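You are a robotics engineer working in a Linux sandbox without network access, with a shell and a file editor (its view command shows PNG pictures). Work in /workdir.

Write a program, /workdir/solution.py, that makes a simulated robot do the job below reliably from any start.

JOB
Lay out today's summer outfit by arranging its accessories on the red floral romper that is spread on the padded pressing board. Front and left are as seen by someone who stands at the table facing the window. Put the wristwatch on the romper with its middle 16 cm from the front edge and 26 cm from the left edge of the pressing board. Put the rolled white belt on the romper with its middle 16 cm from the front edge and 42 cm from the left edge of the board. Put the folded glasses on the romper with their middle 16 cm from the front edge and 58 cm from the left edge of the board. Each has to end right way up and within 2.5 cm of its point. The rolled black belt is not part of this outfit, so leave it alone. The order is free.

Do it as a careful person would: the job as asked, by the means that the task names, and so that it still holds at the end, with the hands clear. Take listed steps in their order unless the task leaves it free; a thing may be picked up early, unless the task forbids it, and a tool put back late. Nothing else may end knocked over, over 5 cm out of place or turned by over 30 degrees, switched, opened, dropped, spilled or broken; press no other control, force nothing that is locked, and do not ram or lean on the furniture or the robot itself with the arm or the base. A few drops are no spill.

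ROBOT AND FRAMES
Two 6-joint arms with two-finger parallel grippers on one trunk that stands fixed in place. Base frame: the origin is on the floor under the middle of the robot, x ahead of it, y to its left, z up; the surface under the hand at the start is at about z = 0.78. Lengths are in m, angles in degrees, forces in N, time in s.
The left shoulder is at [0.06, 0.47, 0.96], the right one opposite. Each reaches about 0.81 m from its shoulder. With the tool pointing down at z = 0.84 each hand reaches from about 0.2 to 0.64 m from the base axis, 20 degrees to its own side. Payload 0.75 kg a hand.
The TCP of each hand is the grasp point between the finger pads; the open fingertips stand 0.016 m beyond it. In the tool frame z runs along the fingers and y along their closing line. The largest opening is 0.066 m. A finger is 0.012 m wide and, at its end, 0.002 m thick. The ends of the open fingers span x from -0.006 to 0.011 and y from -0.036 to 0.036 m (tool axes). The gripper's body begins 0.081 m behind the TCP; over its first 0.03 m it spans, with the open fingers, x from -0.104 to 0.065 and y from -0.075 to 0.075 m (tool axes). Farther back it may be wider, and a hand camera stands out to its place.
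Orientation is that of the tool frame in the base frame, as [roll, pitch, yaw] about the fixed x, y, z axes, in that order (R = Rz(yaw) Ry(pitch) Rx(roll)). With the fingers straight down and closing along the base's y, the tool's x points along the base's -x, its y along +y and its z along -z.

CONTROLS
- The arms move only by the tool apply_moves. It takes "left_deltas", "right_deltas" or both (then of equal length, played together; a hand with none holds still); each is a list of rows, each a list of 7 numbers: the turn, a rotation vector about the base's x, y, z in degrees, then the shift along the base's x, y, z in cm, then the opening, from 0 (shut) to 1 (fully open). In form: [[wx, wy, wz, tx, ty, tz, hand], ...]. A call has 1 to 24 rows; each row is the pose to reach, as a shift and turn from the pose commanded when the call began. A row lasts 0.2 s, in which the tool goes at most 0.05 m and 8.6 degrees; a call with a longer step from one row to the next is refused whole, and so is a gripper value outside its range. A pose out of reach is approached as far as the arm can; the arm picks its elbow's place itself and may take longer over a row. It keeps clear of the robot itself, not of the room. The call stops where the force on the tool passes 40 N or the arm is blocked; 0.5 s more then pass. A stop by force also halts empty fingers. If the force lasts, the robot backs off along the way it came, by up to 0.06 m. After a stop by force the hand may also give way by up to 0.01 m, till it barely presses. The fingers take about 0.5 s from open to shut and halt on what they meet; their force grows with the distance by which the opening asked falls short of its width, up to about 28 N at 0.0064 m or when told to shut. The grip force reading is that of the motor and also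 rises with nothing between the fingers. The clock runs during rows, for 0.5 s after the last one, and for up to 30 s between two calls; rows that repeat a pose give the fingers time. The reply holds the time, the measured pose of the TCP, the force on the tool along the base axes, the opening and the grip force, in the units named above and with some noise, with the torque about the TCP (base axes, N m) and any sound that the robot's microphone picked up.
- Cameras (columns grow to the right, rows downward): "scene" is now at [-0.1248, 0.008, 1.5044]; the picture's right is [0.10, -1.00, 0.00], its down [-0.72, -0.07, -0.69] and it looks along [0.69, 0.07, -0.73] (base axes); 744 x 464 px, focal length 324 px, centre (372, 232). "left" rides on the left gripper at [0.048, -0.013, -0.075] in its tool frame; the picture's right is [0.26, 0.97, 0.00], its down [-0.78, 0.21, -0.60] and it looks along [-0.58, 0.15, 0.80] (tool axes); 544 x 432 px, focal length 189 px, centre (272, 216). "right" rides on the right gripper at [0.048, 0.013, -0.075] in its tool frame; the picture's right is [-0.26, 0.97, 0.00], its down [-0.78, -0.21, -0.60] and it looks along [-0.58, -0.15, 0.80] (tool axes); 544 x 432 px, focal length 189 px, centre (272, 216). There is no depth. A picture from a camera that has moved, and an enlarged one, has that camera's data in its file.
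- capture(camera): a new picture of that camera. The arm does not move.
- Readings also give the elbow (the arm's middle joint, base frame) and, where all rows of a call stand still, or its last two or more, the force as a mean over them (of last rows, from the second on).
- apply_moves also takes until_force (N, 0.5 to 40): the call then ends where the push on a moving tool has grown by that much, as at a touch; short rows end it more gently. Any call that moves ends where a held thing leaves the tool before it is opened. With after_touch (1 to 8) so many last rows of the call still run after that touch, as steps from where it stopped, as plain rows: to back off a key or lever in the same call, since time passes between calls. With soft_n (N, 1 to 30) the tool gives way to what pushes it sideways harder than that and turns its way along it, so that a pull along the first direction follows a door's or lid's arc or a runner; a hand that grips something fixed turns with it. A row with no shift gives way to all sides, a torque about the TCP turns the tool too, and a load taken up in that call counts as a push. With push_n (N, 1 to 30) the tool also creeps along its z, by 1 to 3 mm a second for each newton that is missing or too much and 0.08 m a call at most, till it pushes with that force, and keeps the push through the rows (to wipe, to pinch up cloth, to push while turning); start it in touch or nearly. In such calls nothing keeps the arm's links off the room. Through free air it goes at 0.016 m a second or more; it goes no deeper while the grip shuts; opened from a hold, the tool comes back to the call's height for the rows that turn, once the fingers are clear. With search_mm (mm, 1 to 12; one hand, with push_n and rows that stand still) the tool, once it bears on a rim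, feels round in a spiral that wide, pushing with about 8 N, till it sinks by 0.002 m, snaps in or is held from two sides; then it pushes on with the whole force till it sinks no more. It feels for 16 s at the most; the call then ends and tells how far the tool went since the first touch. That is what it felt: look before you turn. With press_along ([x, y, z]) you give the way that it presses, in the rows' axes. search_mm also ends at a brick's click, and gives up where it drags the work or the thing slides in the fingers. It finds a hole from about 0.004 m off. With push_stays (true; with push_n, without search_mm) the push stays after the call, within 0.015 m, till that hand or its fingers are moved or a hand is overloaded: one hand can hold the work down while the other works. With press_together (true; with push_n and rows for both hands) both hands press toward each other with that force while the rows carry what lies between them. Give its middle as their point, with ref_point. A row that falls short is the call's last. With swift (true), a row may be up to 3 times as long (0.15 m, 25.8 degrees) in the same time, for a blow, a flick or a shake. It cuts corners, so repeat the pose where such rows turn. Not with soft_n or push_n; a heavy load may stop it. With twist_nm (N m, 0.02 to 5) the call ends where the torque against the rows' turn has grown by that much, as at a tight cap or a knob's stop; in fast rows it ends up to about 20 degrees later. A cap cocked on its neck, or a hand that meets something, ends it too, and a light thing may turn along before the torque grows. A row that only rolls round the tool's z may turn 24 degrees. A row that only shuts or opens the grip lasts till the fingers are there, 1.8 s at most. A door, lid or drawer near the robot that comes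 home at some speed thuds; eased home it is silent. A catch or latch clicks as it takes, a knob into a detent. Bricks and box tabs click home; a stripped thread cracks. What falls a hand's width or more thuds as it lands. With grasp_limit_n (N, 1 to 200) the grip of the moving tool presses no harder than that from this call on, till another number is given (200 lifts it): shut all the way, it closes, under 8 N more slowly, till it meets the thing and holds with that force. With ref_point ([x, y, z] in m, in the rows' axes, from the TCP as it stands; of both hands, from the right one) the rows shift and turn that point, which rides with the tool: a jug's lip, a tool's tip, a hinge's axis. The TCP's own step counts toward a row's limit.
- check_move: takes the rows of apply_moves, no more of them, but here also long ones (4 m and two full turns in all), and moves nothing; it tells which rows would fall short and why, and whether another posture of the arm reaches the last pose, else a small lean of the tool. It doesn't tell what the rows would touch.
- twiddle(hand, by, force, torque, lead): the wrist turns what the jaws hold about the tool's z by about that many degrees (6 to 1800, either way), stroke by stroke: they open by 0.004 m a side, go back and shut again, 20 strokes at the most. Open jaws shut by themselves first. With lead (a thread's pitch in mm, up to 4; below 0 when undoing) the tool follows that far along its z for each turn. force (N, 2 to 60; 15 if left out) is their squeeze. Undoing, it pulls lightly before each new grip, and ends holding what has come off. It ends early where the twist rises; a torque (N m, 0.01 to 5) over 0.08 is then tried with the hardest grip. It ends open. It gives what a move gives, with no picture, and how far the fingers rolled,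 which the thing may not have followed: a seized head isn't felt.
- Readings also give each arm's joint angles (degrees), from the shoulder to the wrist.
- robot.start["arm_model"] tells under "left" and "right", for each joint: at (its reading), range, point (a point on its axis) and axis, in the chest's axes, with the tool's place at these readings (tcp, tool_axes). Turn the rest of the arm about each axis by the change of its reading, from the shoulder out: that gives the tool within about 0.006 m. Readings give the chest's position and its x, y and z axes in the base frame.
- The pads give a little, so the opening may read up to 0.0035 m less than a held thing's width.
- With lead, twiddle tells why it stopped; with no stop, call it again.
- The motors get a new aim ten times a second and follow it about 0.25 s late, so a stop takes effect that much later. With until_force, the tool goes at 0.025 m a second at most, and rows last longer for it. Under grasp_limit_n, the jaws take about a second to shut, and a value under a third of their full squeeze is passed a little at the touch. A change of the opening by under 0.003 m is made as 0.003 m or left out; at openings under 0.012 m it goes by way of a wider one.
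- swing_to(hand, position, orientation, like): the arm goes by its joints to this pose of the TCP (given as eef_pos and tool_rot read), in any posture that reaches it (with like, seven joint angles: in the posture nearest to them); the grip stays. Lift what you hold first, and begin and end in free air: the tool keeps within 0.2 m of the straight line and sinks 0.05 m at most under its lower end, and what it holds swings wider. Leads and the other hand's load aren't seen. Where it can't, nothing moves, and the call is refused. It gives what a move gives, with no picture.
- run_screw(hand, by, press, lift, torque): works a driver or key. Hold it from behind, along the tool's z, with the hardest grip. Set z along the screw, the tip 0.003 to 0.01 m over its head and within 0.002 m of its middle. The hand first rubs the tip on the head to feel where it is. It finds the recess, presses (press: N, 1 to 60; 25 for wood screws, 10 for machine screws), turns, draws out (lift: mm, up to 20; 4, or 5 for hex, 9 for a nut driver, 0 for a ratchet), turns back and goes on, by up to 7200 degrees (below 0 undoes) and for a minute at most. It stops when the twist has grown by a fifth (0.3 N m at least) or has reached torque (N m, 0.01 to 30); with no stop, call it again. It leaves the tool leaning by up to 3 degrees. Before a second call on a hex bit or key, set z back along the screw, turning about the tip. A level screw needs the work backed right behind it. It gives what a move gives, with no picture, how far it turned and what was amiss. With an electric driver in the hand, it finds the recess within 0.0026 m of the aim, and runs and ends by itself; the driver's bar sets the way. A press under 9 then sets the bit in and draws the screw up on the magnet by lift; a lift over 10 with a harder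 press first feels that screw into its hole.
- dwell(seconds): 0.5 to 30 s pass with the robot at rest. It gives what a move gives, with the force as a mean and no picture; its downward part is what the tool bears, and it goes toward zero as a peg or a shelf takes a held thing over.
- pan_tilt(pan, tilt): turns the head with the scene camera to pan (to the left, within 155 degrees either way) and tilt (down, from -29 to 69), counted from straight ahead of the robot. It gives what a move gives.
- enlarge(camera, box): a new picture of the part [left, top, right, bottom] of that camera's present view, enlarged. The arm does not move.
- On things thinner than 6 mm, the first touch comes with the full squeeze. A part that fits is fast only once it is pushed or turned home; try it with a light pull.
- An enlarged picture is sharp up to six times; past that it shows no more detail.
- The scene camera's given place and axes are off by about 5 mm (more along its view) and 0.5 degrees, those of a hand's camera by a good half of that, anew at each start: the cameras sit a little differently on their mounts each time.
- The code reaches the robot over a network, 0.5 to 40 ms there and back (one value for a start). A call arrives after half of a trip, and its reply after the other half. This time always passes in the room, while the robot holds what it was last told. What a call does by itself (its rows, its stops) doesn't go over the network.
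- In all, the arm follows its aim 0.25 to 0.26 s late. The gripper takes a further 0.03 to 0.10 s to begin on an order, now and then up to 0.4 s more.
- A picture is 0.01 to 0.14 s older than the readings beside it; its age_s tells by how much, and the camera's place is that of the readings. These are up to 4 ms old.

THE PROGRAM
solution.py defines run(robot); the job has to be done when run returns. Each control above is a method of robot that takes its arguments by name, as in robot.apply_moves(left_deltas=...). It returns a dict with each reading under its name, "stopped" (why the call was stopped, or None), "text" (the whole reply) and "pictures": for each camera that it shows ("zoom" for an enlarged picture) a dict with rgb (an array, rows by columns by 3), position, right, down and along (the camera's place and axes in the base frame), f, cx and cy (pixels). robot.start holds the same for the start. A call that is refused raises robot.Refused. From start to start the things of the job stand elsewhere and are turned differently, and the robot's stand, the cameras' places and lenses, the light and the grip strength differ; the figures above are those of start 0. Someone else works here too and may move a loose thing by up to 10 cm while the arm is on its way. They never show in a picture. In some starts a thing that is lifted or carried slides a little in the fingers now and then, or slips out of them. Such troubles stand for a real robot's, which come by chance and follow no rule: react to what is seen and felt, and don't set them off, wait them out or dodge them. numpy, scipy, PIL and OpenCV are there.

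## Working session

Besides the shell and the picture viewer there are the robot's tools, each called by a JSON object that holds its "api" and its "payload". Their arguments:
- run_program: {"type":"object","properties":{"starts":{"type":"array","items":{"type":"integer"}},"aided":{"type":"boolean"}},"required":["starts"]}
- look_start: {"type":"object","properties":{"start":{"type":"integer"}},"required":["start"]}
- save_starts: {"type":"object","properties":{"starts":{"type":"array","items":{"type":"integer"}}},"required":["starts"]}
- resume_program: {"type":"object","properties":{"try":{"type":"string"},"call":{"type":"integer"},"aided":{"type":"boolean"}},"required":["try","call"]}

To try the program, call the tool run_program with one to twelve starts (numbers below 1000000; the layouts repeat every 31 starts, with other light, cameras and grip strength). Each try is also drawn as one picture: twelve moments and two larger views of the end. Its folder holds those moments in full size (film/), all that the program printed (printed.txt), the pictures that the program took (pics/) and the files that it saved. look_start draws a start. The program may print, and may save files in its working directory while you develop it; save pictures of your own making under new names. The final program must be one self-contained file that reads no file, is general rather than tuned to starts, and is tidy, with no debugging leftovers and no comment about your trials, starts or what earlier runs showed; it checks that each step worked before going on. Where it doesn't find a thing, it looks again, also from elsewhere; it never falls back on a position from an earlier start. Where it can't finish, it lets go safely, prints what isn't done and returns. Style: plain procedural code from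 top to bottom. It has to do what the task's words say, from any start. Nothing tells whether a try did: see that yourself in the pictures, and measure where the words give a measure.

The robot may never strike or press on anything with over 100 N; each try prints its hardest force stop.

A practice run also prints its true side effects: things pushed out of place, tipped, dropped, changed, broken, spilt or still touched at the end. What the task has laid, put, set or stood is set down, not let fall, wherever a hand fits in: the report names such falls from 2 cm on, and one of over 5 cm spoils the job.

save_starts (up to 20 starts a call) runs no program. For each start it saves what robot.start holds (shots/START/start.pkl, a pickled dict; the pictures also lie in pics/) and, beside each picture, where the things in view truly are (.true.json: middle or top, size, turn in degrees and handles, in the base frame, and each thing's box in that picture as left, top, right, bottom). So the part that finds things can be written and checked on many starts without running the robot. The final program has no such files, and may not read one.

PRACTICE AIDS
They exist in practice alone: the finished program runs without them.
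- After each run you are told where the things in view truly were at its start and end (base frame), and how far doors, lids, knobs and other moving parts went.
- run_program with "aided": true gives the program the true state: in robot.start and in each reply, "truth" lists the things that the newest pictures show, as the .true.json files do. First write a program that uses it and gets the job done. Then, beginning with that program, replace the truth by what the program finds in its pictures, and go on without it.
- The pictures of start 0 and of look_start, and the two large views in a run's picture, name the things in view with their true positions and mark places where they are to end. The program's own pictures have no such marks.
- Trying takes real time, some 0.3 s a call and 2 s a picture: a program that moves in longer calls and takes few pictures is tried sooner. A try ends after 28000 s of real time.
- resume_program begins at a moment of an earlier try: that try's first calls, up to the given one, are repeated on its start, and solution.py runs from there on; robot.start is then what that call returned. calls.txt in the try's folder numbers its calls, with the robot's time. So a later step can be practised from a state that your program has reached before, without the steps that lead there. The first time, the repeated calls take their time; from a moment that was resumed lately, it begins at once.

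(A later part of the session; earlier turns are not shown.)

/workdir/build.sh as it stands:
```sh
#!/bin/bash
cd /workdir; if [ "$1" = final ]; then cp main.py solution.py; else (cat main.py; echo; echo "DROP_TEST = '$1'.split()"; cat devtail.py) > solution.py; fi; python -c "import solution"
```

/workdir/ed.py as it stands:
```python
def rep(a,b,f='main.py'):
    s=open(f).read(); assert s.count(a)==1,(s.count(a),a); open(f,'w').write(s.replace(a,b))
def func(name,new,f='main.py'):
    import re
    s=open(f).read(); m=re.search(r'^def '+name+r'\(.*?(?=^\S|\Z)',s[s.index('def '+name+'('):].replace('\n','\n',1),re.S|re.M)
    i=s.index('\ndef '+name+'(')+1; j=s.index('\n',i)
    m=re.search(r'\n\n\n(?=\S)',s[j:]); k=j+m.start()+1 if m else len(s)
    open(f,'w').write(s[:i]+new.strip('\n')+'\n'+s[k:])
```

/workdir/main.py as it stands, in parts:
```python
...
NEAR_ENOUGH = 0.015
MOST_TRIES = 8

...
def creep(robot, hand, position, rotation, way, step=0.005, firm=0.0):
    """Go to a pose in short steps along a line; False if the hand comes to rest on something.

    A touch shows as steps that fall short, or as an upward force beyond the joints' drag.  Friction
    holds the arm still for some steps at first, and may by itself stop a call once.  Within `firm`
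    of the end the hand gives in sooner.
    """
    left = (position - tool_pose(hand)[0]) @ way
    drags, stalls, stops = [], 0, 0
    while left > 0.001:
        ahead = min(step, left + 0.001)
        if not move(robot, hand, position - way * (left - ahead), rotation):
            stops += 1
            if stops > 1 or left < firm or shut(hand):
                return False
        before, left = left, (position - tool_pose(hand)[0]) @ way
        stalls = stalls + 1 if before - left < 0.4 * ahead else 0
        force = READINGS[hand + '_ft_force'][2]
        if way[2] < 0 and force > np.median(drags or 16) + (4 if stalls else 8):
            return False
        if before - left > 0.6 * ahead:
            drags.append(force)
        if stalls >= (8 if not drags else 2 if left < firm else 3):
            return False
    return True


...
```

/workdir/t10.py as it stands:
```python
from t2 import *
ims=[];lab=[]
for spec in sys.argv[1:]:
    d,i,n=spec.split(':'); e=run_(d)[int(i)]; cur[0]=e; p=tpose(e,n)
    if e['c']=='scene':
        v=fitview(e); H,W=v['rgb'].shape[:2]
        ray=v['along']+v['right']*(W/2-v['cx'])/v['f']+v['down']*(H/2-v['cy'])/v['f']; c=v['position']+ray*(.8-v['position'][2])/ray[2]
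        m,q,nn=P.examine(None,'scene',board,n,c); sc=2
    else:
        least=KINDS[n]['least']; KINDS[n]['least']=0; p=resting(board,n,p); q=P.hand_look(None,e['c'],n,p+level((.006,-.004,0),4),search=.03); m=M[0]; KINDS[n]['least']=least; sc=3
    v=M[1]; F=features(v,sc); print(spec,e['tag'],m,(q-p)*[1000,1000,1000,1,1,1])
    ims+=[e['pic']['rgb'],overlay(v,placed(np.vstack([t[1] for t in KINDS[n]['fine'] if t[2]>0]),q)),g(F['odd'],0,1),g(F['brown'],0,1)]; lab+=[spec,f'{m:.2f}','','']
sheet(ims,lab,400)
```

{"api": "run_program", "payload": {"starts": [40,17,15,14,12], "aided": true}}

```text
start 40: the program ran to its end; ended at 238 s after 248 calls; force stops 0; side effects: none; picture: runs/015_start40/film.png
truly, at the start (base frame, m): white belt middle [0.302, -0.082, 0.799], turned 0.0 degrees; red floral romper middle [0.765, -0.074, 0.793], its own corners [[0.477, -0.44, 0.793], [1.052, -0.439, 0.793], [1.005, 0.283, 0.793], [0.526, 0.283, 0.793]], 100% lying open; folded glasses middle [0.36, -0.219, 0.801], turned 0.0 degrees; wristwatch middle [0.281, 0.151, 0.785], turned 90.0 degrees; rolled belt middle [0.35, -0.4, 0.799], turned 0.0 degrees; iron middle [0.73, -0.585, 0.862], turned 0.0 degrees; silicone iron rest middle [0.73, -0.585, 0.783], turned 0.0 degrees
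truly, at the end (base frame, m): white belt middle [0.635, -0.065, 0.812], turned 42.0 degrees; red floral romper middle [0.765, -0.074, 0.793], its own corners [[0.477, -0.439, 0.793], [1.052, -0.439, 0.793], [1.005, 0.283, 0.793], [0.526, 0.283, 0.793]], 100% lying open; folded glasses middle [0.36, -0.219, 0.801], turned 0.0 degrees; wristwatch middle [0.625, 0.099, 0.799], turned 137.0 degrees; rolled belt middle [0.35, -0.4, 0.799], turned 0.0 degrees; left hasp middle [0.444, -0.79, 0.873], turned to 100.0 degrees (shut 0.0, open 100.0)
truly, parts that move: left hasp turns from 0 (shut) to 100 (open) degrees: 100 at the start, 100 to 100 on the way, 100 at the end; left table drawer slides from 0 (shut) to 340 (open) mm: 0 at the start, 0 to 0 on the way, 0 at the end; middle table drawer slides from 0 (shut) to 340 (open) mm: 0 at the start, 0 to 0 on the way, 0 at the end
takes 5 failed 1 ['survey: scene watch miss 8 [-2.  8.] belt miss 8 [7. 5.] missing []']

start 17: the program ran to its end; ended at 135 s after 130 calls; force stops 0; side effects: none; picture: runs/015_start17/film.png
truly, at the start (base frame, m): white belt middle [0.367, -0.149, 0.799], turned 0.0 degrees; red floral romper middle [0.765, -0.074, 0.793], its own corners [[0.477, -0.44, 0.793], [1.052, -0.439, 0.793], [1.005, 0.283, 0.793], [0.526, 0.283, 0.793]], 100% lying open; folded glasses middle [0.345, -0.307, 0.801], turned 0.0 degrees; wristwatch middle [0.251, 0.134, 0.785], turned 90.0 degrees; rolled belt middle [0.35, -0.4, 0.799], turned 0.0 degrees
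truly, at the end (base frame, m): white belt middle [0.63, -0.074, 0.812], turned 2.0 degrees; red floral romper middle [0.765, -0.074, 0.793], its own corners [[0.477, -0.44, 0.793], [1.052, -0.439, 0.793], [1.005, 0.283, 0.793], [0.526, 0.283, 0.793]], 100% lying open; folded glasses middle [0.345, -0.307, 0.801], turned 0.0 degrees; wristwatch middle [0.629, 0.093, 0.799], turned 124.0 degrees; rolled belt middle [0.35, -0.4, 0.799], turned 0.0 degrees; left hasp middle [0.444, -0.79, 0.873], turned to 100.0 degrees (shut 0.0, open 100.0)
truly, parts that move: left hasp turns from 0 (shut) to 100 (open) degrees: 100 at the start, 100 to 100 on the way, 100 at the end; left table drawer slides from 0 (shut) to 340 (open) mm: 0 at the start, 0 to 0 on the way, 0 at the end
takes 2 failed 0 ['survey: scene watch miss 3 [0. 3.] belt miss 4 [ 1. -4.] missing []']

start 15: the program ran to its end; ended at 107 s after 103 calls; force stops 0; side effects: none; picture: runs/015_start15/film.png
truly, at the start (base frame, m): white belt middle [0.348, -0.11, 0.799], turned 0.0 degrees; red floral romper middle [0.765, -0.074, 0.793], its own corners [[0.477, -0.44, 0.793], [1.052, -0.439, 0.793], [1.005, 0.283, 0.793], [0.526, 0.283, 0.793]], 100% lying open; folded glasses middle [0.33, -0.234, 0.801], turned 0.0 degrees; wristwatch middle [0.275, 0.186, 0.785], turned 90.0 degrees; rolled belt middle [0.35, -0.4, 0.799], turned 0.0 degrees
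truly, at the end (base frame, m): white belt middle [0.626, -0.075, 0.812], turned -1.0 degrees; red floral romper middle [0.765, -0.074, 0.793], its own corners [[0.477, -0.439, 0.793], [1.052, -0.439, 0.793], [1.004, 0.282, 0.793], [0.526, 0.283, 0.793]], 100% lying open; folded glasses middle [0.33, -0.234, 0.801], turned 0.0 degrees; wristwatch middle [0.623, 0.099, 0.799], turned 129.0 degrees; rolled belt middle [0.35, -0.4, 0.799], turned 0.0 degrees; left hasp middle [0.444, -0.79, 0.873], turned to 100.0 degrees (shut 0.0, open 100.0)
truly, parts that move: left hasp turns from 0 (shut) to 100 (open) degrees: 100 at the start, 100 to 100 on the way, 100 at the end; left table drawer slides from 0 (shut) to 340 (open) mm: 0 at the start, 0 to 0 on the way, 0 at the end
takes 2 failed 0 ['survey: scene watch miss 11 [-5. 10.] belt miss 5 [-2. -5.] missing []']

start 14: the program ran to its end; ended at 109 s after 104 calls; force stops 0; side effects: none; picture: runs/015_start14/film.png
truly, at the start (base frame, m): white belt middle [0.354, -0.19, 0.799], turned 0.0 degrees; red floral romper middle [0.765, -0.074, 0.793], its own corners [[0.477, -0.44, 0.793], [1.052, -0.439, 0.793], [1.005, 0.283, 0.793], [0.526, 0.283, 0.793]], 100% lying open; folded glasses middle [0.341, -0.271, 0.801], turned 0.0 degrees; wristwatch middle [0.281, 0.13, 0.785], turned 90.0 degrees; rolled belt middle [0.35, -0.4, 0.799], turned 0.0 degrees
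truly, at the end (base frame, m): white belt middle [0.633, -0.062, 0.812], turned 25.0 degrees; red floral romper middle [0.765, -0.074, 0.793], its own corners [[0.477, -0.439, 0.793], [1.052, -0.44, 0.793], [1.005, 0.283, 0.793], [0.526, 0.283, 0.793]], 100% lying open; folded glasses middle [0.341, -0.271, 0.801], turned 0.0 degrees; wristwatch middle [0.63, 0.095, 0.799], turned 138.0 degrees; rolled belt middle [0.35, -0.4, 0.799], turned 0.0 degrees; left hasp middle [0.444, -0.79, 0.873], turned to 100.0 degrees (shut 0.0, open 100.0)
truly, parts that move: left hasp turns from 0 (shut) to 100 (open) degrees: 100 at the start, 100 to 100 on the way, 100 at the end; left table drawer slides from 0 (shut) to 340 (open) mm: 0 at the start, 0 to 0 on the way, 0 at the end
takes 2 failed 0 ['survey: scene watch miss 6 [4. 4.] belt miss 9 [6. 6.] missing []']

start 12: the program ran to its end; ended at 102 s after 104 calls; force stops 0; side effects: none; picture: runs/015_start12/film.png
truly, at the start (base frame, m): white belt middle [0.351, -0.118, 0.799], turned 0.0 degrees; red floral romper middle [0.765, -0.074, 0.793], its own corners [[0.477, -0.44, 0.793], [1.052, -0.439, 0.793], [1.005, 0.283, 0.793], [0.526, 0.283, 0.793]], 100% lying open; folded glasses middle [0.312, -0.232, 0.801], turned 0.0 degrees; wristwatch middle [0.324, 0.105, 0.785], turned 90.0 degrees; rolled belt middle [0.35, -0.4, 0.799], turned 0.0 degrees
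truly, at the end (base frame, m): white belt middle [0.621, -0.076, 0.812], turned -1.0 degrees; red floral romper middle [0.765, -0.074, 0.793], its own corners [[0.477, -0.439, 0.793], [1.052, -0.439, 0.793], [1.004, 0.282, 0.793], [0.526, 0.283, 0.793]], 100% lying open; folded glasses middle [0.312, -0.232, 0.801], turned 0.0 degrees; wristwatch middle [0.628, 0.091, 0.799], turned 136.0 degrees; rolled belt middle [0.35, -0.4, 0.799], turned 0.0 degrees; left hasp middle [0.444, -0.79, 0.873], turned to 100.0 degrees (shut 0.0, open 100.0)
truly, parts that move: left hasp turns from 0 (shut) to 100 (open) degrees: 100 at the start, 100 to 100 on the way, 100 at the end; left table drawer slides from 0 (shut) to 340 (open) mm: 0 at the start, 0 to 0 on the way, 0 at the end
takes 2 failed 0 ['survey: scene watch miss 3 [2. 3.] belt miss 7 [-6. -4.] missing []']
```

```bash
cd /workdir && for s in 40 17 15 14 12; do echo == $s; grep "^survey\|^DROP\|^slide\|^take\|left the tool\|^make_plan\|^creep" runs/015_start$s/log.txt | cut -c1-190|head -34; done
```

```text
== 40
survey: scene watch miss 351 [-346.   58.] belt miss 323 [-323.  -16.] missing []
slide_watch: [ 0.2661  0.1509  0.78   90.4406  0.      0.    ]
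survey: scene watch miss 366 [-346.  121.] belt miss 323 [-323.  -16.] missing []
make_plan: belt right point [ 0.0013 -0.0285  0.0464] z [ 0.6428  0.     -0.766 ] az 1 turn 0 strain 0.00 0.00 clear 69 79
take: FAILED
survey: scene watch miss 366 [-345.  121.] belt miss 323 [-323.  -16.] missing []
creep: False left [ -2.1   1.2 -12.7]
creep: True left [ 2.  -0.2  0.9]
slide_watch: [ 0.33    0.2136  0.78   90.9948  0.      0.    ]
survey: scene watch miss 314 [-290.  121.] belt miss 323 [-322.  -16.] missing []
make_plan: belt right point [0.0086 0.0272 0.0464] z [ 0.6209 -0.1664 -0.766 ] az -14 turn 35 strain 0.00 0.00 clear 119 70
creep: True left [1.4 1.7 1. ]
take: ok width 0.0342 off [ 0.3  1.3 -0.7]
creep: False left [ -2.1  -2.3 -17. ]
creep: True left [-1.3 -1.2  0.6]
survey: scene watch miss 314 [-290.  121.] belt miss 8 [7. 5.] missing []
make_plan: watch left point [0.     0.     0.0205] z [-0.5736  0.     -0.8192] az -89 turn 45 strain 0.00 0.04 clear 67 63
creep: True left [ 1.2 -0.2 -0.6]
take: ok width 0.0386 off [-3.4 -0.   0.2]
    #163 t152 l cmd [-3.4 -0.  28.2] got [-7.4  1.9 18.9] at [0.3273, 0.2222, 0.8141] F[-3.0, 1.8, 0.6] o 0.0 j6 34.8 stopped in row 2 (left hand): the held thing left the tool; the commande
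survey: scene watch miss 319 [-295.  123.] belt miss 8 [7. 5.] missing []
make_plan: watch left point [0.     0.     0.0205] z [-0.5736  0.     -0.8192] az -90 turn 45 strain 0.00 0.04 clear 71 63
creep: True left [ 1.1 -2.3  0.1]
take: ok width 0.0386 off [-0.7 -1.7  0.1]
    #191 t184 l cmd [ 296.1 -123.2    8.2] got [ 77.6 -33.5  11.2] at [0.4028, 0.1887, 0.8344] F[2.1, -0.6, 0.8] o 0.0 j6 30.4 stopped in row 5 (left hand): the held thing left the tool; the
survey: scene watch miss 277 [-257.  104.] belt miss 8 [7. 5.] missing []
make_plan: watch left point [0.     0.     0.0205] z [-0.5    0.    -0.866] az -82 turn 40 strain 0.11 0.46 clear 58 71
creep: True left [ 0.4 -1.3  0.8]
take: ok width 0.0386 off [-1.4 -1.   1.4]
creep: False left [ -1.2   2.  -23.3]
creep: True left [-1.9  1.7 -7.2]
survey: scene watch miss 8 [-2.  8.] belt miss 8 [7. 5.] missing []
== 17
survey: scene watch miss 379 [-376.   46.] belt miss 270 [-259.  -77.] missing []
creep: False left [ -0.2   0.2 -10.8]
creep: True left [ 0.5  0.7 -1.1]
slide_watch: [ 0.33    0.1304  0.78   90.0449  0.      0.    ]
survey: scene watch miss 309 [-305.   47.] belt miss 270 [-259.  -77.] missing []
make_plan: belt right point [ 0.0013 -0.0285  0.0464] z [ 0.6428  0.     -0.766 ] az -0 turn 5 strain 0.00 0.00 clear 72 78
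creep: True left [ 0.4  0.7 -0.5]
take: ok width 0.0325 off [-1.  -0.5 -1.4]
creep: False left [  0.1  -2.  -20. ]
creep: True left [ 0.1 -1.5 -0.7]
survey: scene watch miss 309 [-305.   48.] belt miss 4 [ 1. -4.] missing []
make_plan: watch left point [0.     0.     0.0202] z [-0.7071  0.     -0.7071] az -91 turn 35 strain 0.00 0.12 clear 72 52
creep: True left [-0.  -0.1  0.9]
take: ok width 0.0381 off [-2.3  2.6  0.3]
creep: False left [ -1.    1.3 -25.5]
creep: True left [-0.2  0.3 -0.5]
survey: scene watch miss 3 [0. 3.] belt miss 4 [ 1. -4.] missing []
== 15
survey: scene watch miss 364 [-351.   96.] belt miss 279 [-276.  -39.] missing []
make_plan: watch left point [0.     0.     0.0204] z [-0.6428  0.     -0.766 ] az -89 turn 40 strain 0.00 0.00 clear 121 56
creep: True left [-0.5  0.5 -0.1]
take: ok width 0.0385 off [-1.5  1.2  1.2]
creep: False left [ -1.2   0.6 -25. ]
creep: True left [-0.4 -0.1 -2.4]
survey: scene watch miss 11 [-5. 10.] belt miss 279 [-276.  -39.] missing []
make_plan: belt right point [ 0.0086 -0.0272  0.0464] z [ 0.6209  0.1664 -0.766 ] az 15 turn 0 strain 0.00 0.00 clear 36 75
creep: True left [ 0.5  0.5 -0.2]
take: ok width 0.0346 off [-0.4 -1.7 -0.8]
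creep: False left [ -1.2  -1.6 -19.4]
creep: True left [-0.5  0.2 -1.4]
survey: scene watch miss 11 [-5. 10.] belt miss 5 [-2. -5.] missing []
== 14
survey: scene watch miss 347 [-345.   38.] belt miss 297 [-271. -121.] missing []
make_plan: watch left point [0.     0.     0.0204] z [-0.6428  0.     -0.766 ] az -90 turn 45 strain 0.00 0.00 clear 114 55
creep: True left [ 0.2 -1.1  1.5]
take: ok width 0.0387 off [-0.7  3.   0.3]
creep: False left [ -0.9   0.9 -24.4]
creep: True left [-0.4  0.6 -3.4]
survey: scene watch miss 6 [4. 4.] belt miss 297 [-271. -121.] missing []
make_plan: belt right point [-0.0061  0.0279  0.0464] z [ 0.6209  0.1664 -0.766 ] az 15 turn 20 strain 0.00 0.00 clear 46 69
creep: True left [-1.  0.  1.]
take: ok width 0.0371 off [-1.2 -1.9  1.4]
creep: False left [ -2.3  -1.1 -38.9]
creep: True left [-0.2  0.5 -1.7]
survey: scene watch miss 6 [4. 4.] belt miss 9 [6. 6.] missing []
== 12
survey: scene watch miss 302 [-302.   17.] belt miss 277 [-273.  -45.] missing []
make_plan: watch left point [0.     0.     0.0204] z [-0.6428  0.     -0.766 ] az -90 turn 45 strain 0.00 0.17 clear 73 55
creep: True left [-0.8  0.7 -0. ]
take: ok width 0.0386 off [-0.9  2.1  0.7]
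creep: False left [ -1.3  -0.  -21.5]
creep: True left [-0.2 -0.1  0.1]
survey: scene watch miss 3 [2. 2.] belt miss 277 [-273.  -45.] missing []
make_plan: belt right point [ 0.0013 -0.0285  0.0464] z [ 0.6428  0.     -0.766 ] az 0 turn 0 strain 0.00 0.00 clear 38 79
creep: True left [-0.8  0.7  0.1]
take: ok width 0.0329 off [-0.1 -0.7  0.5]
creep: False left [ -1.6  -1.2 -22.4]
creep: True left [-1.  -0.5 -1.7]
survey: scene watch miss 3 [2. 3.] belt miss 7 [-6. -4.] missing []
```

```bash
cd /workdir && grep -A26 "^take: ok width 0.0371" runs/015_start14/log.txt | cut -c1-170; echo; grep -A26 "^take: ok width 0.0335" runs/010_start6/log.txt | cut -c1-170; echo; grep -m1 -A32 "^make_plan: belt" runs/015_start40/log.txt | cut -c1-220
```

```text
take: ok width 0.0371 off [-1.2 -1.9  1.4]
carrying_height: 0.816
    #82 t85 r cmd [-1.2 -1.9 29.4] got [-4.  -4.5 13.9] at [0.32, -0.1738, 0.8323] F[1.3, 2.0, -10.4] o 0.0362 j6 28.2  
    #83 t86 r cmd [ 2.8  2.6 15.5] got [ 4.2  2.9 15.5] at [0.3242, -0.1709, 0.8478] F[3.9, 5.1, -10.3] o 0.0362 j6 28.9  
    #84 t90 r cmd [261.1 110.5   8. ] got [257.8 113.6  12. ] at [0.582, -0.0573, 0.8598] F[-18.6, -13.2, 0.8] o 0.0362 j6 27.7  
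    #85 t90 r cmd [ 3.3 -3.1 -4. ] got [ 4.3 -2.5 -4.4] at [0.5863, -0.0598, 0.8554] F[-18.8, -14.4, 0.6] o 0.0362 j6 28.3  
> set_down right belt
    #86 t91 r cmd [-1.  -0.6 -5. ] got [ 1.8 -2.3 -3.1] at [0.5881, -0.0621, 0.8523] F[-10.1, -9.3, 1.3] o 0.033 j6 28.4  
    #87 t92 r cmd [-2.8  1.7 -5. ] got [-0.5  2.8  0.4] at [0.5876, -0.0593, 0.8527] F[5.0, 4.3, 5.5] o 0.033 j6 27.5  
creep: False left [ -2.3  -1.1 -38.9]
> ease_off right
    #88 t92 r cmd [ 0.  0. 12.] got [-2.3  0.5 -0.7] at [0.5853, -0.0588, 0.852] F[-4.0, -4.4, -1.5] o 0.033 j6 28.1  
    #89 t94 r cmd [0. 0. 0.] got [-0.8  0.7 -0.1] at [0.5845, -0.0581, 0.8519] F[1.0, 1.1, -1.8] o 0.0541 j6 28.2  
> withdraw right belt
    #90 t94 r cmd [ 0. -0. 10.] got [-1.9 -1.7 -1.5] at [0.5826, -0.0598, 0.8504] F[-3.2, -0.8, -5.3] o 0.0541 j6 29.2  
    #91 t95 r cmd [ 1.9  1.7 10. ] got [1.1 1.  3.7] at [0.5837, -0.0588, 0.8541] F[-2.5, -3.1, -8.0] o 0.0541 j6 29.9  
    #92 t96 r cmd [ 0.8  0.7 10. ] got [2.5 0.8 9. ] at [0.5862, -0.058, 0.8631] F[12.4, 8.5, -5.9] o 0.0541 j6 29.6  
    #93 t96 r cmd [-1.7 -0.1 10. ] got [-2.5  1.4  9.9] at [0.5837, -0.0566, 0.873] F[4.1, 4.8, -8.2] o 0.0541 j6 30.6  
    #94 t97 r cmd [ 0.8 -1.6  5.9] got [-0.8 -1.5  2.8] at [0.5829, -0.0581, 0.8758] F[-0.5, 0.2, -8.7] o 0.0541 j6 31.8  
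    #95 t98 r cmd [ 1.6 -0.1  3.1] got [ 1.8 -0.6  3.8] at [0.5847, -0.0587, 0.8796] F[8.4, 6.9, -5.9] o 0.0541 j6 31.8  
creep: True left [-0.2  0.5 -1.7]
    #96 pic 25 {'camera': 'right', 'box': [0, 0, 350, 190]}
> park right
    #97 t99 r cmd [-52.5 -41.1  60.4] got [-45.7 -37.5  72.7] at [0.539, -0.0962, 0.9523] F[16.0, 13.0, -1.0] o 0.0541 j6 30.8  
    #98 t102 r cmd [-239.  -373.8   67.7] got [-235.4 -374.    90.8] at [0.3036, -0.4702, 1.0431] F[9.7, 0.3, 1.2] o 0.0541 j6 85.2  
    #100 pic 26 {'camera': 'scene'}
find_board: [ 0.4677 -0.0615  0.78   -0.1984  0.      0.    ] {'left': array([ 0.    , -0.0002,  0.0011]), 'right': array([ 0.0032, -0.0002, -0.0011]), 'scene': array([ 0

take: ok width 0.0335 off [-2.6 -0.8  0.4]
carrying_height: 0.816
    #174 t195 r cmd [-2.6 -0.8 36.4] got [-4.7 -6.4 20.7] at [0.3075, -0.1728, 0.8423] F[3.2, 5.9, -9.5] o 0.0328 j6 64.6  
    #175 t196 r cmd [ 2.1  5.6 15.7] got [ 2.2  5.7 13.5] at [0.3097, -0.1671, 0.8558] F[0.5, -0.2, -11.7] o 0.0328 j6 65.9  
    #176 t200 r cmd [307.3  86.6   2.2] got [305.6  90.2   7.2] at [0.6153, -0.0769, 0.863] F[-24.5, -17.9, -1.7] o 0.0322 j6 59.5  
    #177 t200 r cmd [ 1.7 -3.6 -5. ] got [  2.2  -4.9 -17.5] at [0.6175, -0.0818, 0.8455] F[17.7, 13.3, -1.3] o 0.0322 j6 56.7  
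    #178 t201 r cmd [-0.5  1.3 12.5] got [-2.6 -0.8 -3.5] at [0.6149, -0.0826, 0.842] F[29.8, 22.6, -6.0] o 0.0322 j6 55.5  
    #179 t202 r cmd [ 2.1  2.1 16. ] got [ 1.   2.6 12.8] at [0.6159, -0.08, 0.8548] F[9.4, 7.2, -7.4] o 0.0322 j6 55.1  
> set_down right belt
    #180 t202 r cmd [ 1.1 -0.5 -5. ] got [1.4 1.5 1. ] at [0.6173, -0.0785, 0.8558] F[7.1, 6.6, -5.9] o 0.0322 j6 54.5  
    #181 t203 r cmd [-0.3 -2.  -5. ] got [-0.5 -0.8 -1.9] at [0.6168, -0.0793, 0.8539] F[-2.1, -1.3, -6.6] o 0.0322 j6 54.4  
    #182 t204 r cmd [ 0.2 -1.2 -5. ] got [ 1.1  0.  -0.8] at [0.6179, -0.0793, 0.8531] F[19.7, 16.1, -2.5] o 0.0322 j6 53.9  
    #183 t205 r cmd [-0.9 -1.2 -5. ] got [-0.4 -3.1 -6.8] at [0.6175, -0.0824, 0.8463] F[20.8, 17.0, -2.8] o 0.0322 j6 53.1  
    #184 t205 r cmd [-0.5  1.9 -5. ] got [0.8 0.3 4.3] at [0.6183, -0.0821, 0.8506] F[-16.7, -11.8, -3.9] o 0.0322 j6 53.7  
    #185 t206 r cmd [-1.3  1.6 -5. ] got [0.5 2.  0.8] at [0.6188, -0.0801, 0.8514] F[9.5, 6.2, 1.0] o 0.0322 j6 53.4  
    #186 t207 r cmd [-1.8 -0.4 -5. ] got [-0.7 -0.6  0.5] at [0.6181, -0.0807, 0.8519] F[4.7, 3.3, 1.7] o 0.0322 j6 53.8  
creep: False left [ -1.1   0.2 -35.9]
> ease_off right
    #187 t208 r cmd [ 0.  0. 12.] got [-1.3 -0.7  4.3] at [0.6168, -0.0814, 0.8562] F[-19.0, -15.1, -3.5] o 0.0322 j6 55.4  
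    #188 t209 r cmd [0. 0. 0.] got [1.5 1.1 5.1] at [0.6183, -0.0803, 0.8613] F[-19.0, -15.3, -2.3] o 0.0542 j6 55.8  
> withdraw right belt
    #189 t209 r cmd [-0.  0. 10.] got [-1.7 -1.3  0.6] at [0.6166, -0.0816, 0.8619] F[-12.3, -9.2, -3.7] o 0.0542 j6 56.8  
    #190 t210 r cmd [ 1.7  1.3 10. ] got [1.1 0.9 4.7] at [0.6177, -0.0807, 0.8666] F[7.2, 5.6, -3.7] o 0.0542 j6 57.2  
    #191 t211 r cmd [ 0.6  0.4 10. ] got [ 1.8  1.3 14.9] at [0.6195, -0.0794, 0.8815] F[1.8, 0.6, -1.6] o 0.0542 j6 59.3  
    #192 t212 r cmd [-1.2 -0.9  6.8] got [-1.5 -0.4 -0.3] at [0.618, -0.0798, 0.8812] F[-6.4, -5.4, -6.6] o 0.0542 j6 59.8  
    #193 t212 r cmd [ 0.3 -0.5  7.1] got [0.  0.2 2.2] at [0.618, -0.0796, 0.8834] F[23.8, 18.1, -2.8] o 0.0542 j6 59.9  
    #194 t213 r cmd [ 0.3 -0.7  4.9] got [-1.  -0.8  1.7] at [0.617, -0.0804, 0.8851] F[-0.4, 1.1, -7.5] o 0.0542 j6 60.5  

make_plan: belt right point [ 0.0013 -0.0285  0.0464] z [ 0.6428  0.     -0.766 ] az 1 turn 0 strain 0.00 0.00 clear 69 79
> take right belt
    #34 t36 r cmd [-67.5 358.1 -99.2] got [-66.2 350.  -95.5] at [0.2341, -0.1191, 0.9268] F[-0.2, -13.4, -1.1] o 0.0541 j6 60.3  
    #35 t37 r cmd [ -1.3   8.1 -53.7] got [ -0.5  13.2 -49.8] at [0.2336, -0.1059, 0.877] F[1.2, 2.7, 4.8] o 0.0541 j6 54.7  
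    #36 pic 21 {'camera': 'right', 'box': [0, 0, 544, 201]}
hand_look: belt m 0.54 [ 0.2929 -0.0797  0.7851  0.8194  0.      0.    ] change [22.6  2.3  5.1  0. ] vs true [10.5  1.6  6.1] yaw 1 tilt 1.0
take: FAILED
> park right
    #37 t39 r cmd [-17.4 -36.4  63. ] got [-17.6 -34.4  49.2] at [0.216, -0.1403, 0.9262] F[2.6, 14.2, -4.3] o 0.0541 j6 60.9  
    #38 t41 r cmd [  84.  -329.7   93.8] got [  78.4 -328.   102.5] at [0.2944, -0.4683, 1.0287] F[-10.4, 0.5, -7.9] o 0.0541 j6 84.3  
    #40 pic 22 {'camera': 'scene'}
find_board: [ 0.4524 -0.0673  0.78    0.1204  0.      0.    ] {'left': array([-0.001 ,  0.0006,  0.0021]), 'right': array([-0.0013, -0.0011,  0.0015]), 'scene': array([-0.0089,  0.0006,  0.0114])}
> survey 
    #41 pic 23 {'camera': 'scene', 'box': [159, 225, 332, 373]}
examine: watch at [0.2667 0.2136] -> watch m 1.18 [ 0.2667  0.2136  0.78   90.9948  0.      0.    ] vs true [-15.3   0.6   1. ] yaw 1 tilt 1.0
    #42 pic 24 {'camera': 'scene', 'box': [339, 231, 460, 341]}
examine: belt at [ 0.2703 -0.0819] -> belt m 1.09 [ 0.2703 -0.0819  0.78    0.9213  0.      0.    ] vs true [-12.1  -0.6   1. ] yaw 1 tilt 1.0
    #43 pic 25 {'camera': 'scene', 'box': [399, 208, 510, 297]}
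examine: glasses at [ 0.3479 -0.221 ] -> glasses m 1.00 [ 0.348  -0.2211  0.78   -0.0668  0.      0.    ] vs true [-12.   -2.1   0. ] yaw -0 tilt 0.0
    #44 pic 26 {'camera': 'scene', 'box': [463, 209, 604, 309]}
examine: black belt at [ 0.3187 -0.397 ] -> black belt m 1.42 [ 0.3187 -0.3971  0.78   -0.0036  0.      0.    ] vs true [-11.7   1.9   1. ] yaw -0 tilt 1.0
survey: scene watch miss 366 [-345.  121.] belt miss 323 [-323.  -16.] missing []
> lay_out watch
    #45 t51 l cmd [ -36.4 -257.3 -115.5] got [ -37.5 -254.  -112.3] at [0.2656, 0.2169, 0.9182] F[-7.3, 9.7, -1.1] o 0.0541 j6 61.8  
    #46 t52 l cmd [  1.1  -3.3 -53.2] got [  3.2  -7.3 -49.1] at [0.2688, 0.2096, 0.8691] F[2.3, -0.8, 6.5] o 0.0541 j6 51.9  
    #47 pic 27 {'camera': 'left', 'box': [59, 0, 490, 238]}
hand_look: watch m 1.21 [ 0.2835  0.2099  0.7811 89.9109  0.      0.    ] change [16.8 -3.7  1.1 -1.1] vs true [ 1.5 -3.1  2.1] yaw -0 tilt 1.0
    #48 t53 l cmd [ 14.7   0.3 -38. ] got [ 10.    2.  -40.7] at [0.2788, 0.2116, 0.8284] F[-6.3, 5.7, 4.4] o 0.0541 j6 46.2  
    #49 t54 l cmd [ 4.7 -1.7  2.7] got [ 3.7 -1.  -0.8] at [0.2825, 0.2106, 0.8276] F[-9.1, 8.7, 4.3] o 0.0541 j6 45.9  
    #50 t55 l cmd [ 1.  -0.7  3.5] got [ 2.  -0.4  1.3] at [0.2845, 0.2102, 0.8289] F[-7.6, 8.2, -1.4] o 0.0541 j6 46.0  
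    #51 pic 28 {'camera': 'left', 'box': [86, 39, 443, 237]}
hand_look: watch m 1.36 [ 0.2819  0.2109  0.7792 89.9109  0.      0.    ] change [-1.6  1.  -1.9  0. ] vs true [-0.1 -2.1  0.2] yaw -0 tilt 1.0
    #52 t56 l cmd [-2.6  0.7  0.3] got [ 0.  -0.4 -0.1] at [0.2845, 0.2098, 0.8288] F[5.9, -5.6, 2.0] o 0.0541 j6 46.0  
```

```bash
cd /workdir && cat > t11.py <<'E'
import re,glob,sys,numpy as np
for f in sorted(sum([glob.glob(f'runs/{p}*/log.txt') for p in sys.argv[1:]],[])):
    L=open(f).read().split('\n')
    for i,l in enumerate(L):
        if l.startswith('> set_down'):
            seq=[]; j=i+1
            while L[j].startswith('    #') and ' cmd ' in L[j]:
                m=re.search(r'got \[(.*?)\] at \[(.*?)\] F\[(.*?)\]',L[j]); seq.append((float(m[1].split()[2]),float(m[3].split(',')[2]))); j+=1
            if not seq or not L[j].startswith('creep'): continue
            left=float(L[j].split('[')[1].strip(']').split()[2])
            print(f[5:-8].replace('_start','s'),l.split()[-1][:2],f'above {-left-20:5.1f}',' '.join(f'{-a:.0f}/{b:.0f}' for a,b in seq))
E
python t11.py 009 010 011 012 013 015
```

```text
009s0 wa above  -4.5 -4/3 5/4 2/4 4/4 7/5 5/5 0/6 0/8
009s0 be above   9.4 -2/1 4/1 2/0 0/3
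009s0 gl above   2.5 1/4 8/4 3/3 5/5 1/6 1/9
009s3 wa above   3.8 5/2 4/4 2/4 2/3 4/4 2/8 -0/10
009s3 be above   6.0 0/-3 2/-2 -0/-2 1/-2 -1/3 3/-1 1/4
009s3 gl above  -4.8 0/3 1/4 2/4 8/2 3/5 4/5 3/7 1/9 -0/10
009s4 wa above  -3.8 0/4 4/4 5/4 9/4 7/4 1/7 -0/9
009s4 be above   4.7 6/2 3/3 8/1 0/2 1/6
009s4 gl above  -1.0 1/4 6/3 6/3 3/5 6/5 1/6 1/8
009s7 wa above  -4.5 1/5 7/3 3/4 7/5 7/4 2/8 0/6
009s7 be above  -2.4 0/2 3/3 4/4 5/3 7/2 3/4 0/7 0/8
009s7 gl above  -4.2 0/5 9/4 3/3 6/4 5/4 3/6 0/7 0/9
009s8 wa above  -4.5 1/5 5/4 8/4 5/5 7/6 2/7 -0/8 0/9
009s8 gl above   1.5 -1/4 2/4 5/5 8/3 1/5 1/10
009s9 wa above   7.3 6/3 2/5 4/5 2/5 0/6
009s9 be above  -1.8 3/3 3/4 6/3 3/3 6/3 3/5 0/7 -0/6
009s9 gl above  -6.1 5/4 8/4 0/6 4/5 5/5 3/6 2/9
010s1 wa above  -0.1 2/4 3/5 7/4 4/5 6/4 0/9 0/10
010s1 be above  -1.3 6/4 3/4 5/5 6/4 2/6 -0/7 0/9
010s1 gl above  -4.4 4/3 5/4 4/4 5/3 6/3 2/5 1/7 1/10
010s2 be above   0.9 7/4 4/4 7/2 1/4 2/8 0/9
010s2 gl above  -6.8 3/4 2/6 4/6 4/5 6/5 3/6 3/7 2/8 1/10
010s5 wa above  -1.7 2/5 6/6 5/5 4/5 3/5 0/8 0/8
010s5 be above   3.9 3/3 9/3 -0/3 8/0 -0/4 0/6
010s5 gl above  -1.4 5/2 3/5 5/4 2/5 5/7 3/7 0/9
010s6 be above  15.9 -1/-6 2/-7 1/-2 7/-3 -4/-4 -1/1 -0/2
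011s31 gl above   2.5 5/4 3/4 4/3 7/3 1/6 1/8
011s31 wa above   3.8 1/5 5/3 4/6 1/6 1/5
011s31 be above   0.9 0/3 3/4 6/2 4/4 5/3 1/5 0/7
011s33 be above  -1.0 3/4 4/4 6/4 7/-0 5/2 -1/5 0/8
011s33 gl above   7.1 6/0 4/4 2/5 3/5 2/8
011s37 be above   1.5 2/4 7/3 2/3 6/2 3/4 0/6 1/8
011s37 gl above   0.8 3/5 5/4 4/5 6/4 4/6 0/8 2/8
012s2 wa above   4.5 5/4 5/6 0/4 3/5 4/4 0/8 -0/10
012s32 wa above   0.0 2/4 6/5 5/4 5/5 5/7 0/10
012s34 wa above   8.1 1/4 3/3 4/4 4/4 2/9
012s35 wa above  -1.8 6/5 6/6 6/4 6/5 1/9
012s36 wa above  -1.4 11/2 -0/5 4/4 7/4 3/7 -0/9
012s6 wa above   0.7 5/4 -0/5 4/3 5/4 6/5 1/9
013s2 wa above   5.6 6/4 5/6 1/6 3/4 3/7 -0/8 0/12
013s38 wa above   1.8 1/4 4/3 6/5 9/5 0/6 0/6
013s39 wa above  -7.6 6/1 2/4 5/4 9/4 5/5 3/6 0/6 1/6
013s41 wa above   0.3 5/5 5/4 -1/6 10/2 1/6 0/9
013s42 wa above   9.1 4/4 5/5 1/5 2/3
015s12 wa above   1.5 1/5 3/6 8/4 6/4 3/5 2/7 0/9
015s12 be above   2.4 2/-1 1/0 1/1 1/2 4/3 4/5 0/7 0/7
015s14 wa above   4.4 1/4 2/5 7/4 4/5 3/6 0/9
015s14 be above  18.9 3/1 -0/6
015s15 wa above   5.0 3/3 3/5 3/4 5/5 3/6 -0/9
015s15 be above  -0.6 6/3 5/4 4/4 7/3 1/5 -0/8
015s17 be above   0.0 1/4 5/4 8/3 4/3 3/4 2/5 0/6
015s17 wa above   5.5 2/5 6/5 7/6 2/8 0/10
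015s40 be above  -3.0 2/0 0/1 1/2 0/4 9/0 5/3 4/3 -0/5 0/6
015s40 wa above   3.3 2/-3 -1/-2 0/1 1/0 0/2 6/2 1/5 0/7
```

```bash
cd /workdir && python - <<'E'
from ed import *
rep("""        if way[2] < 0 and force > np.median(drags or 16) + (4 if stalls else 8):
            return False
        if before - left > 0.6 * ahead:
            drags.append(force)
        if stalls >= (8 if not drags else 2 if left < firm else 3):
            return False
""","""        bearing = force - max(np.median(drags or 10), 4)
        if way[2] < 0 and bearing > (7 if not stalls else 2.5 if left < firm else 4.5):
            return False
        if before - left > 0.6 * ahead:
            drags.append(force)
        if stalls >= (5 if drags else 8):
            return False
""")
rep("MOST_TRIES = 8","MOST_TRIES = 10")
E
./build.sh; python t10.py 015_start40:21:belt
```

```text
015_start40:21:belt hand_look right belt 0.5364779829978943 [9.8 1.1 5.3 4.  0.  0. ]
```

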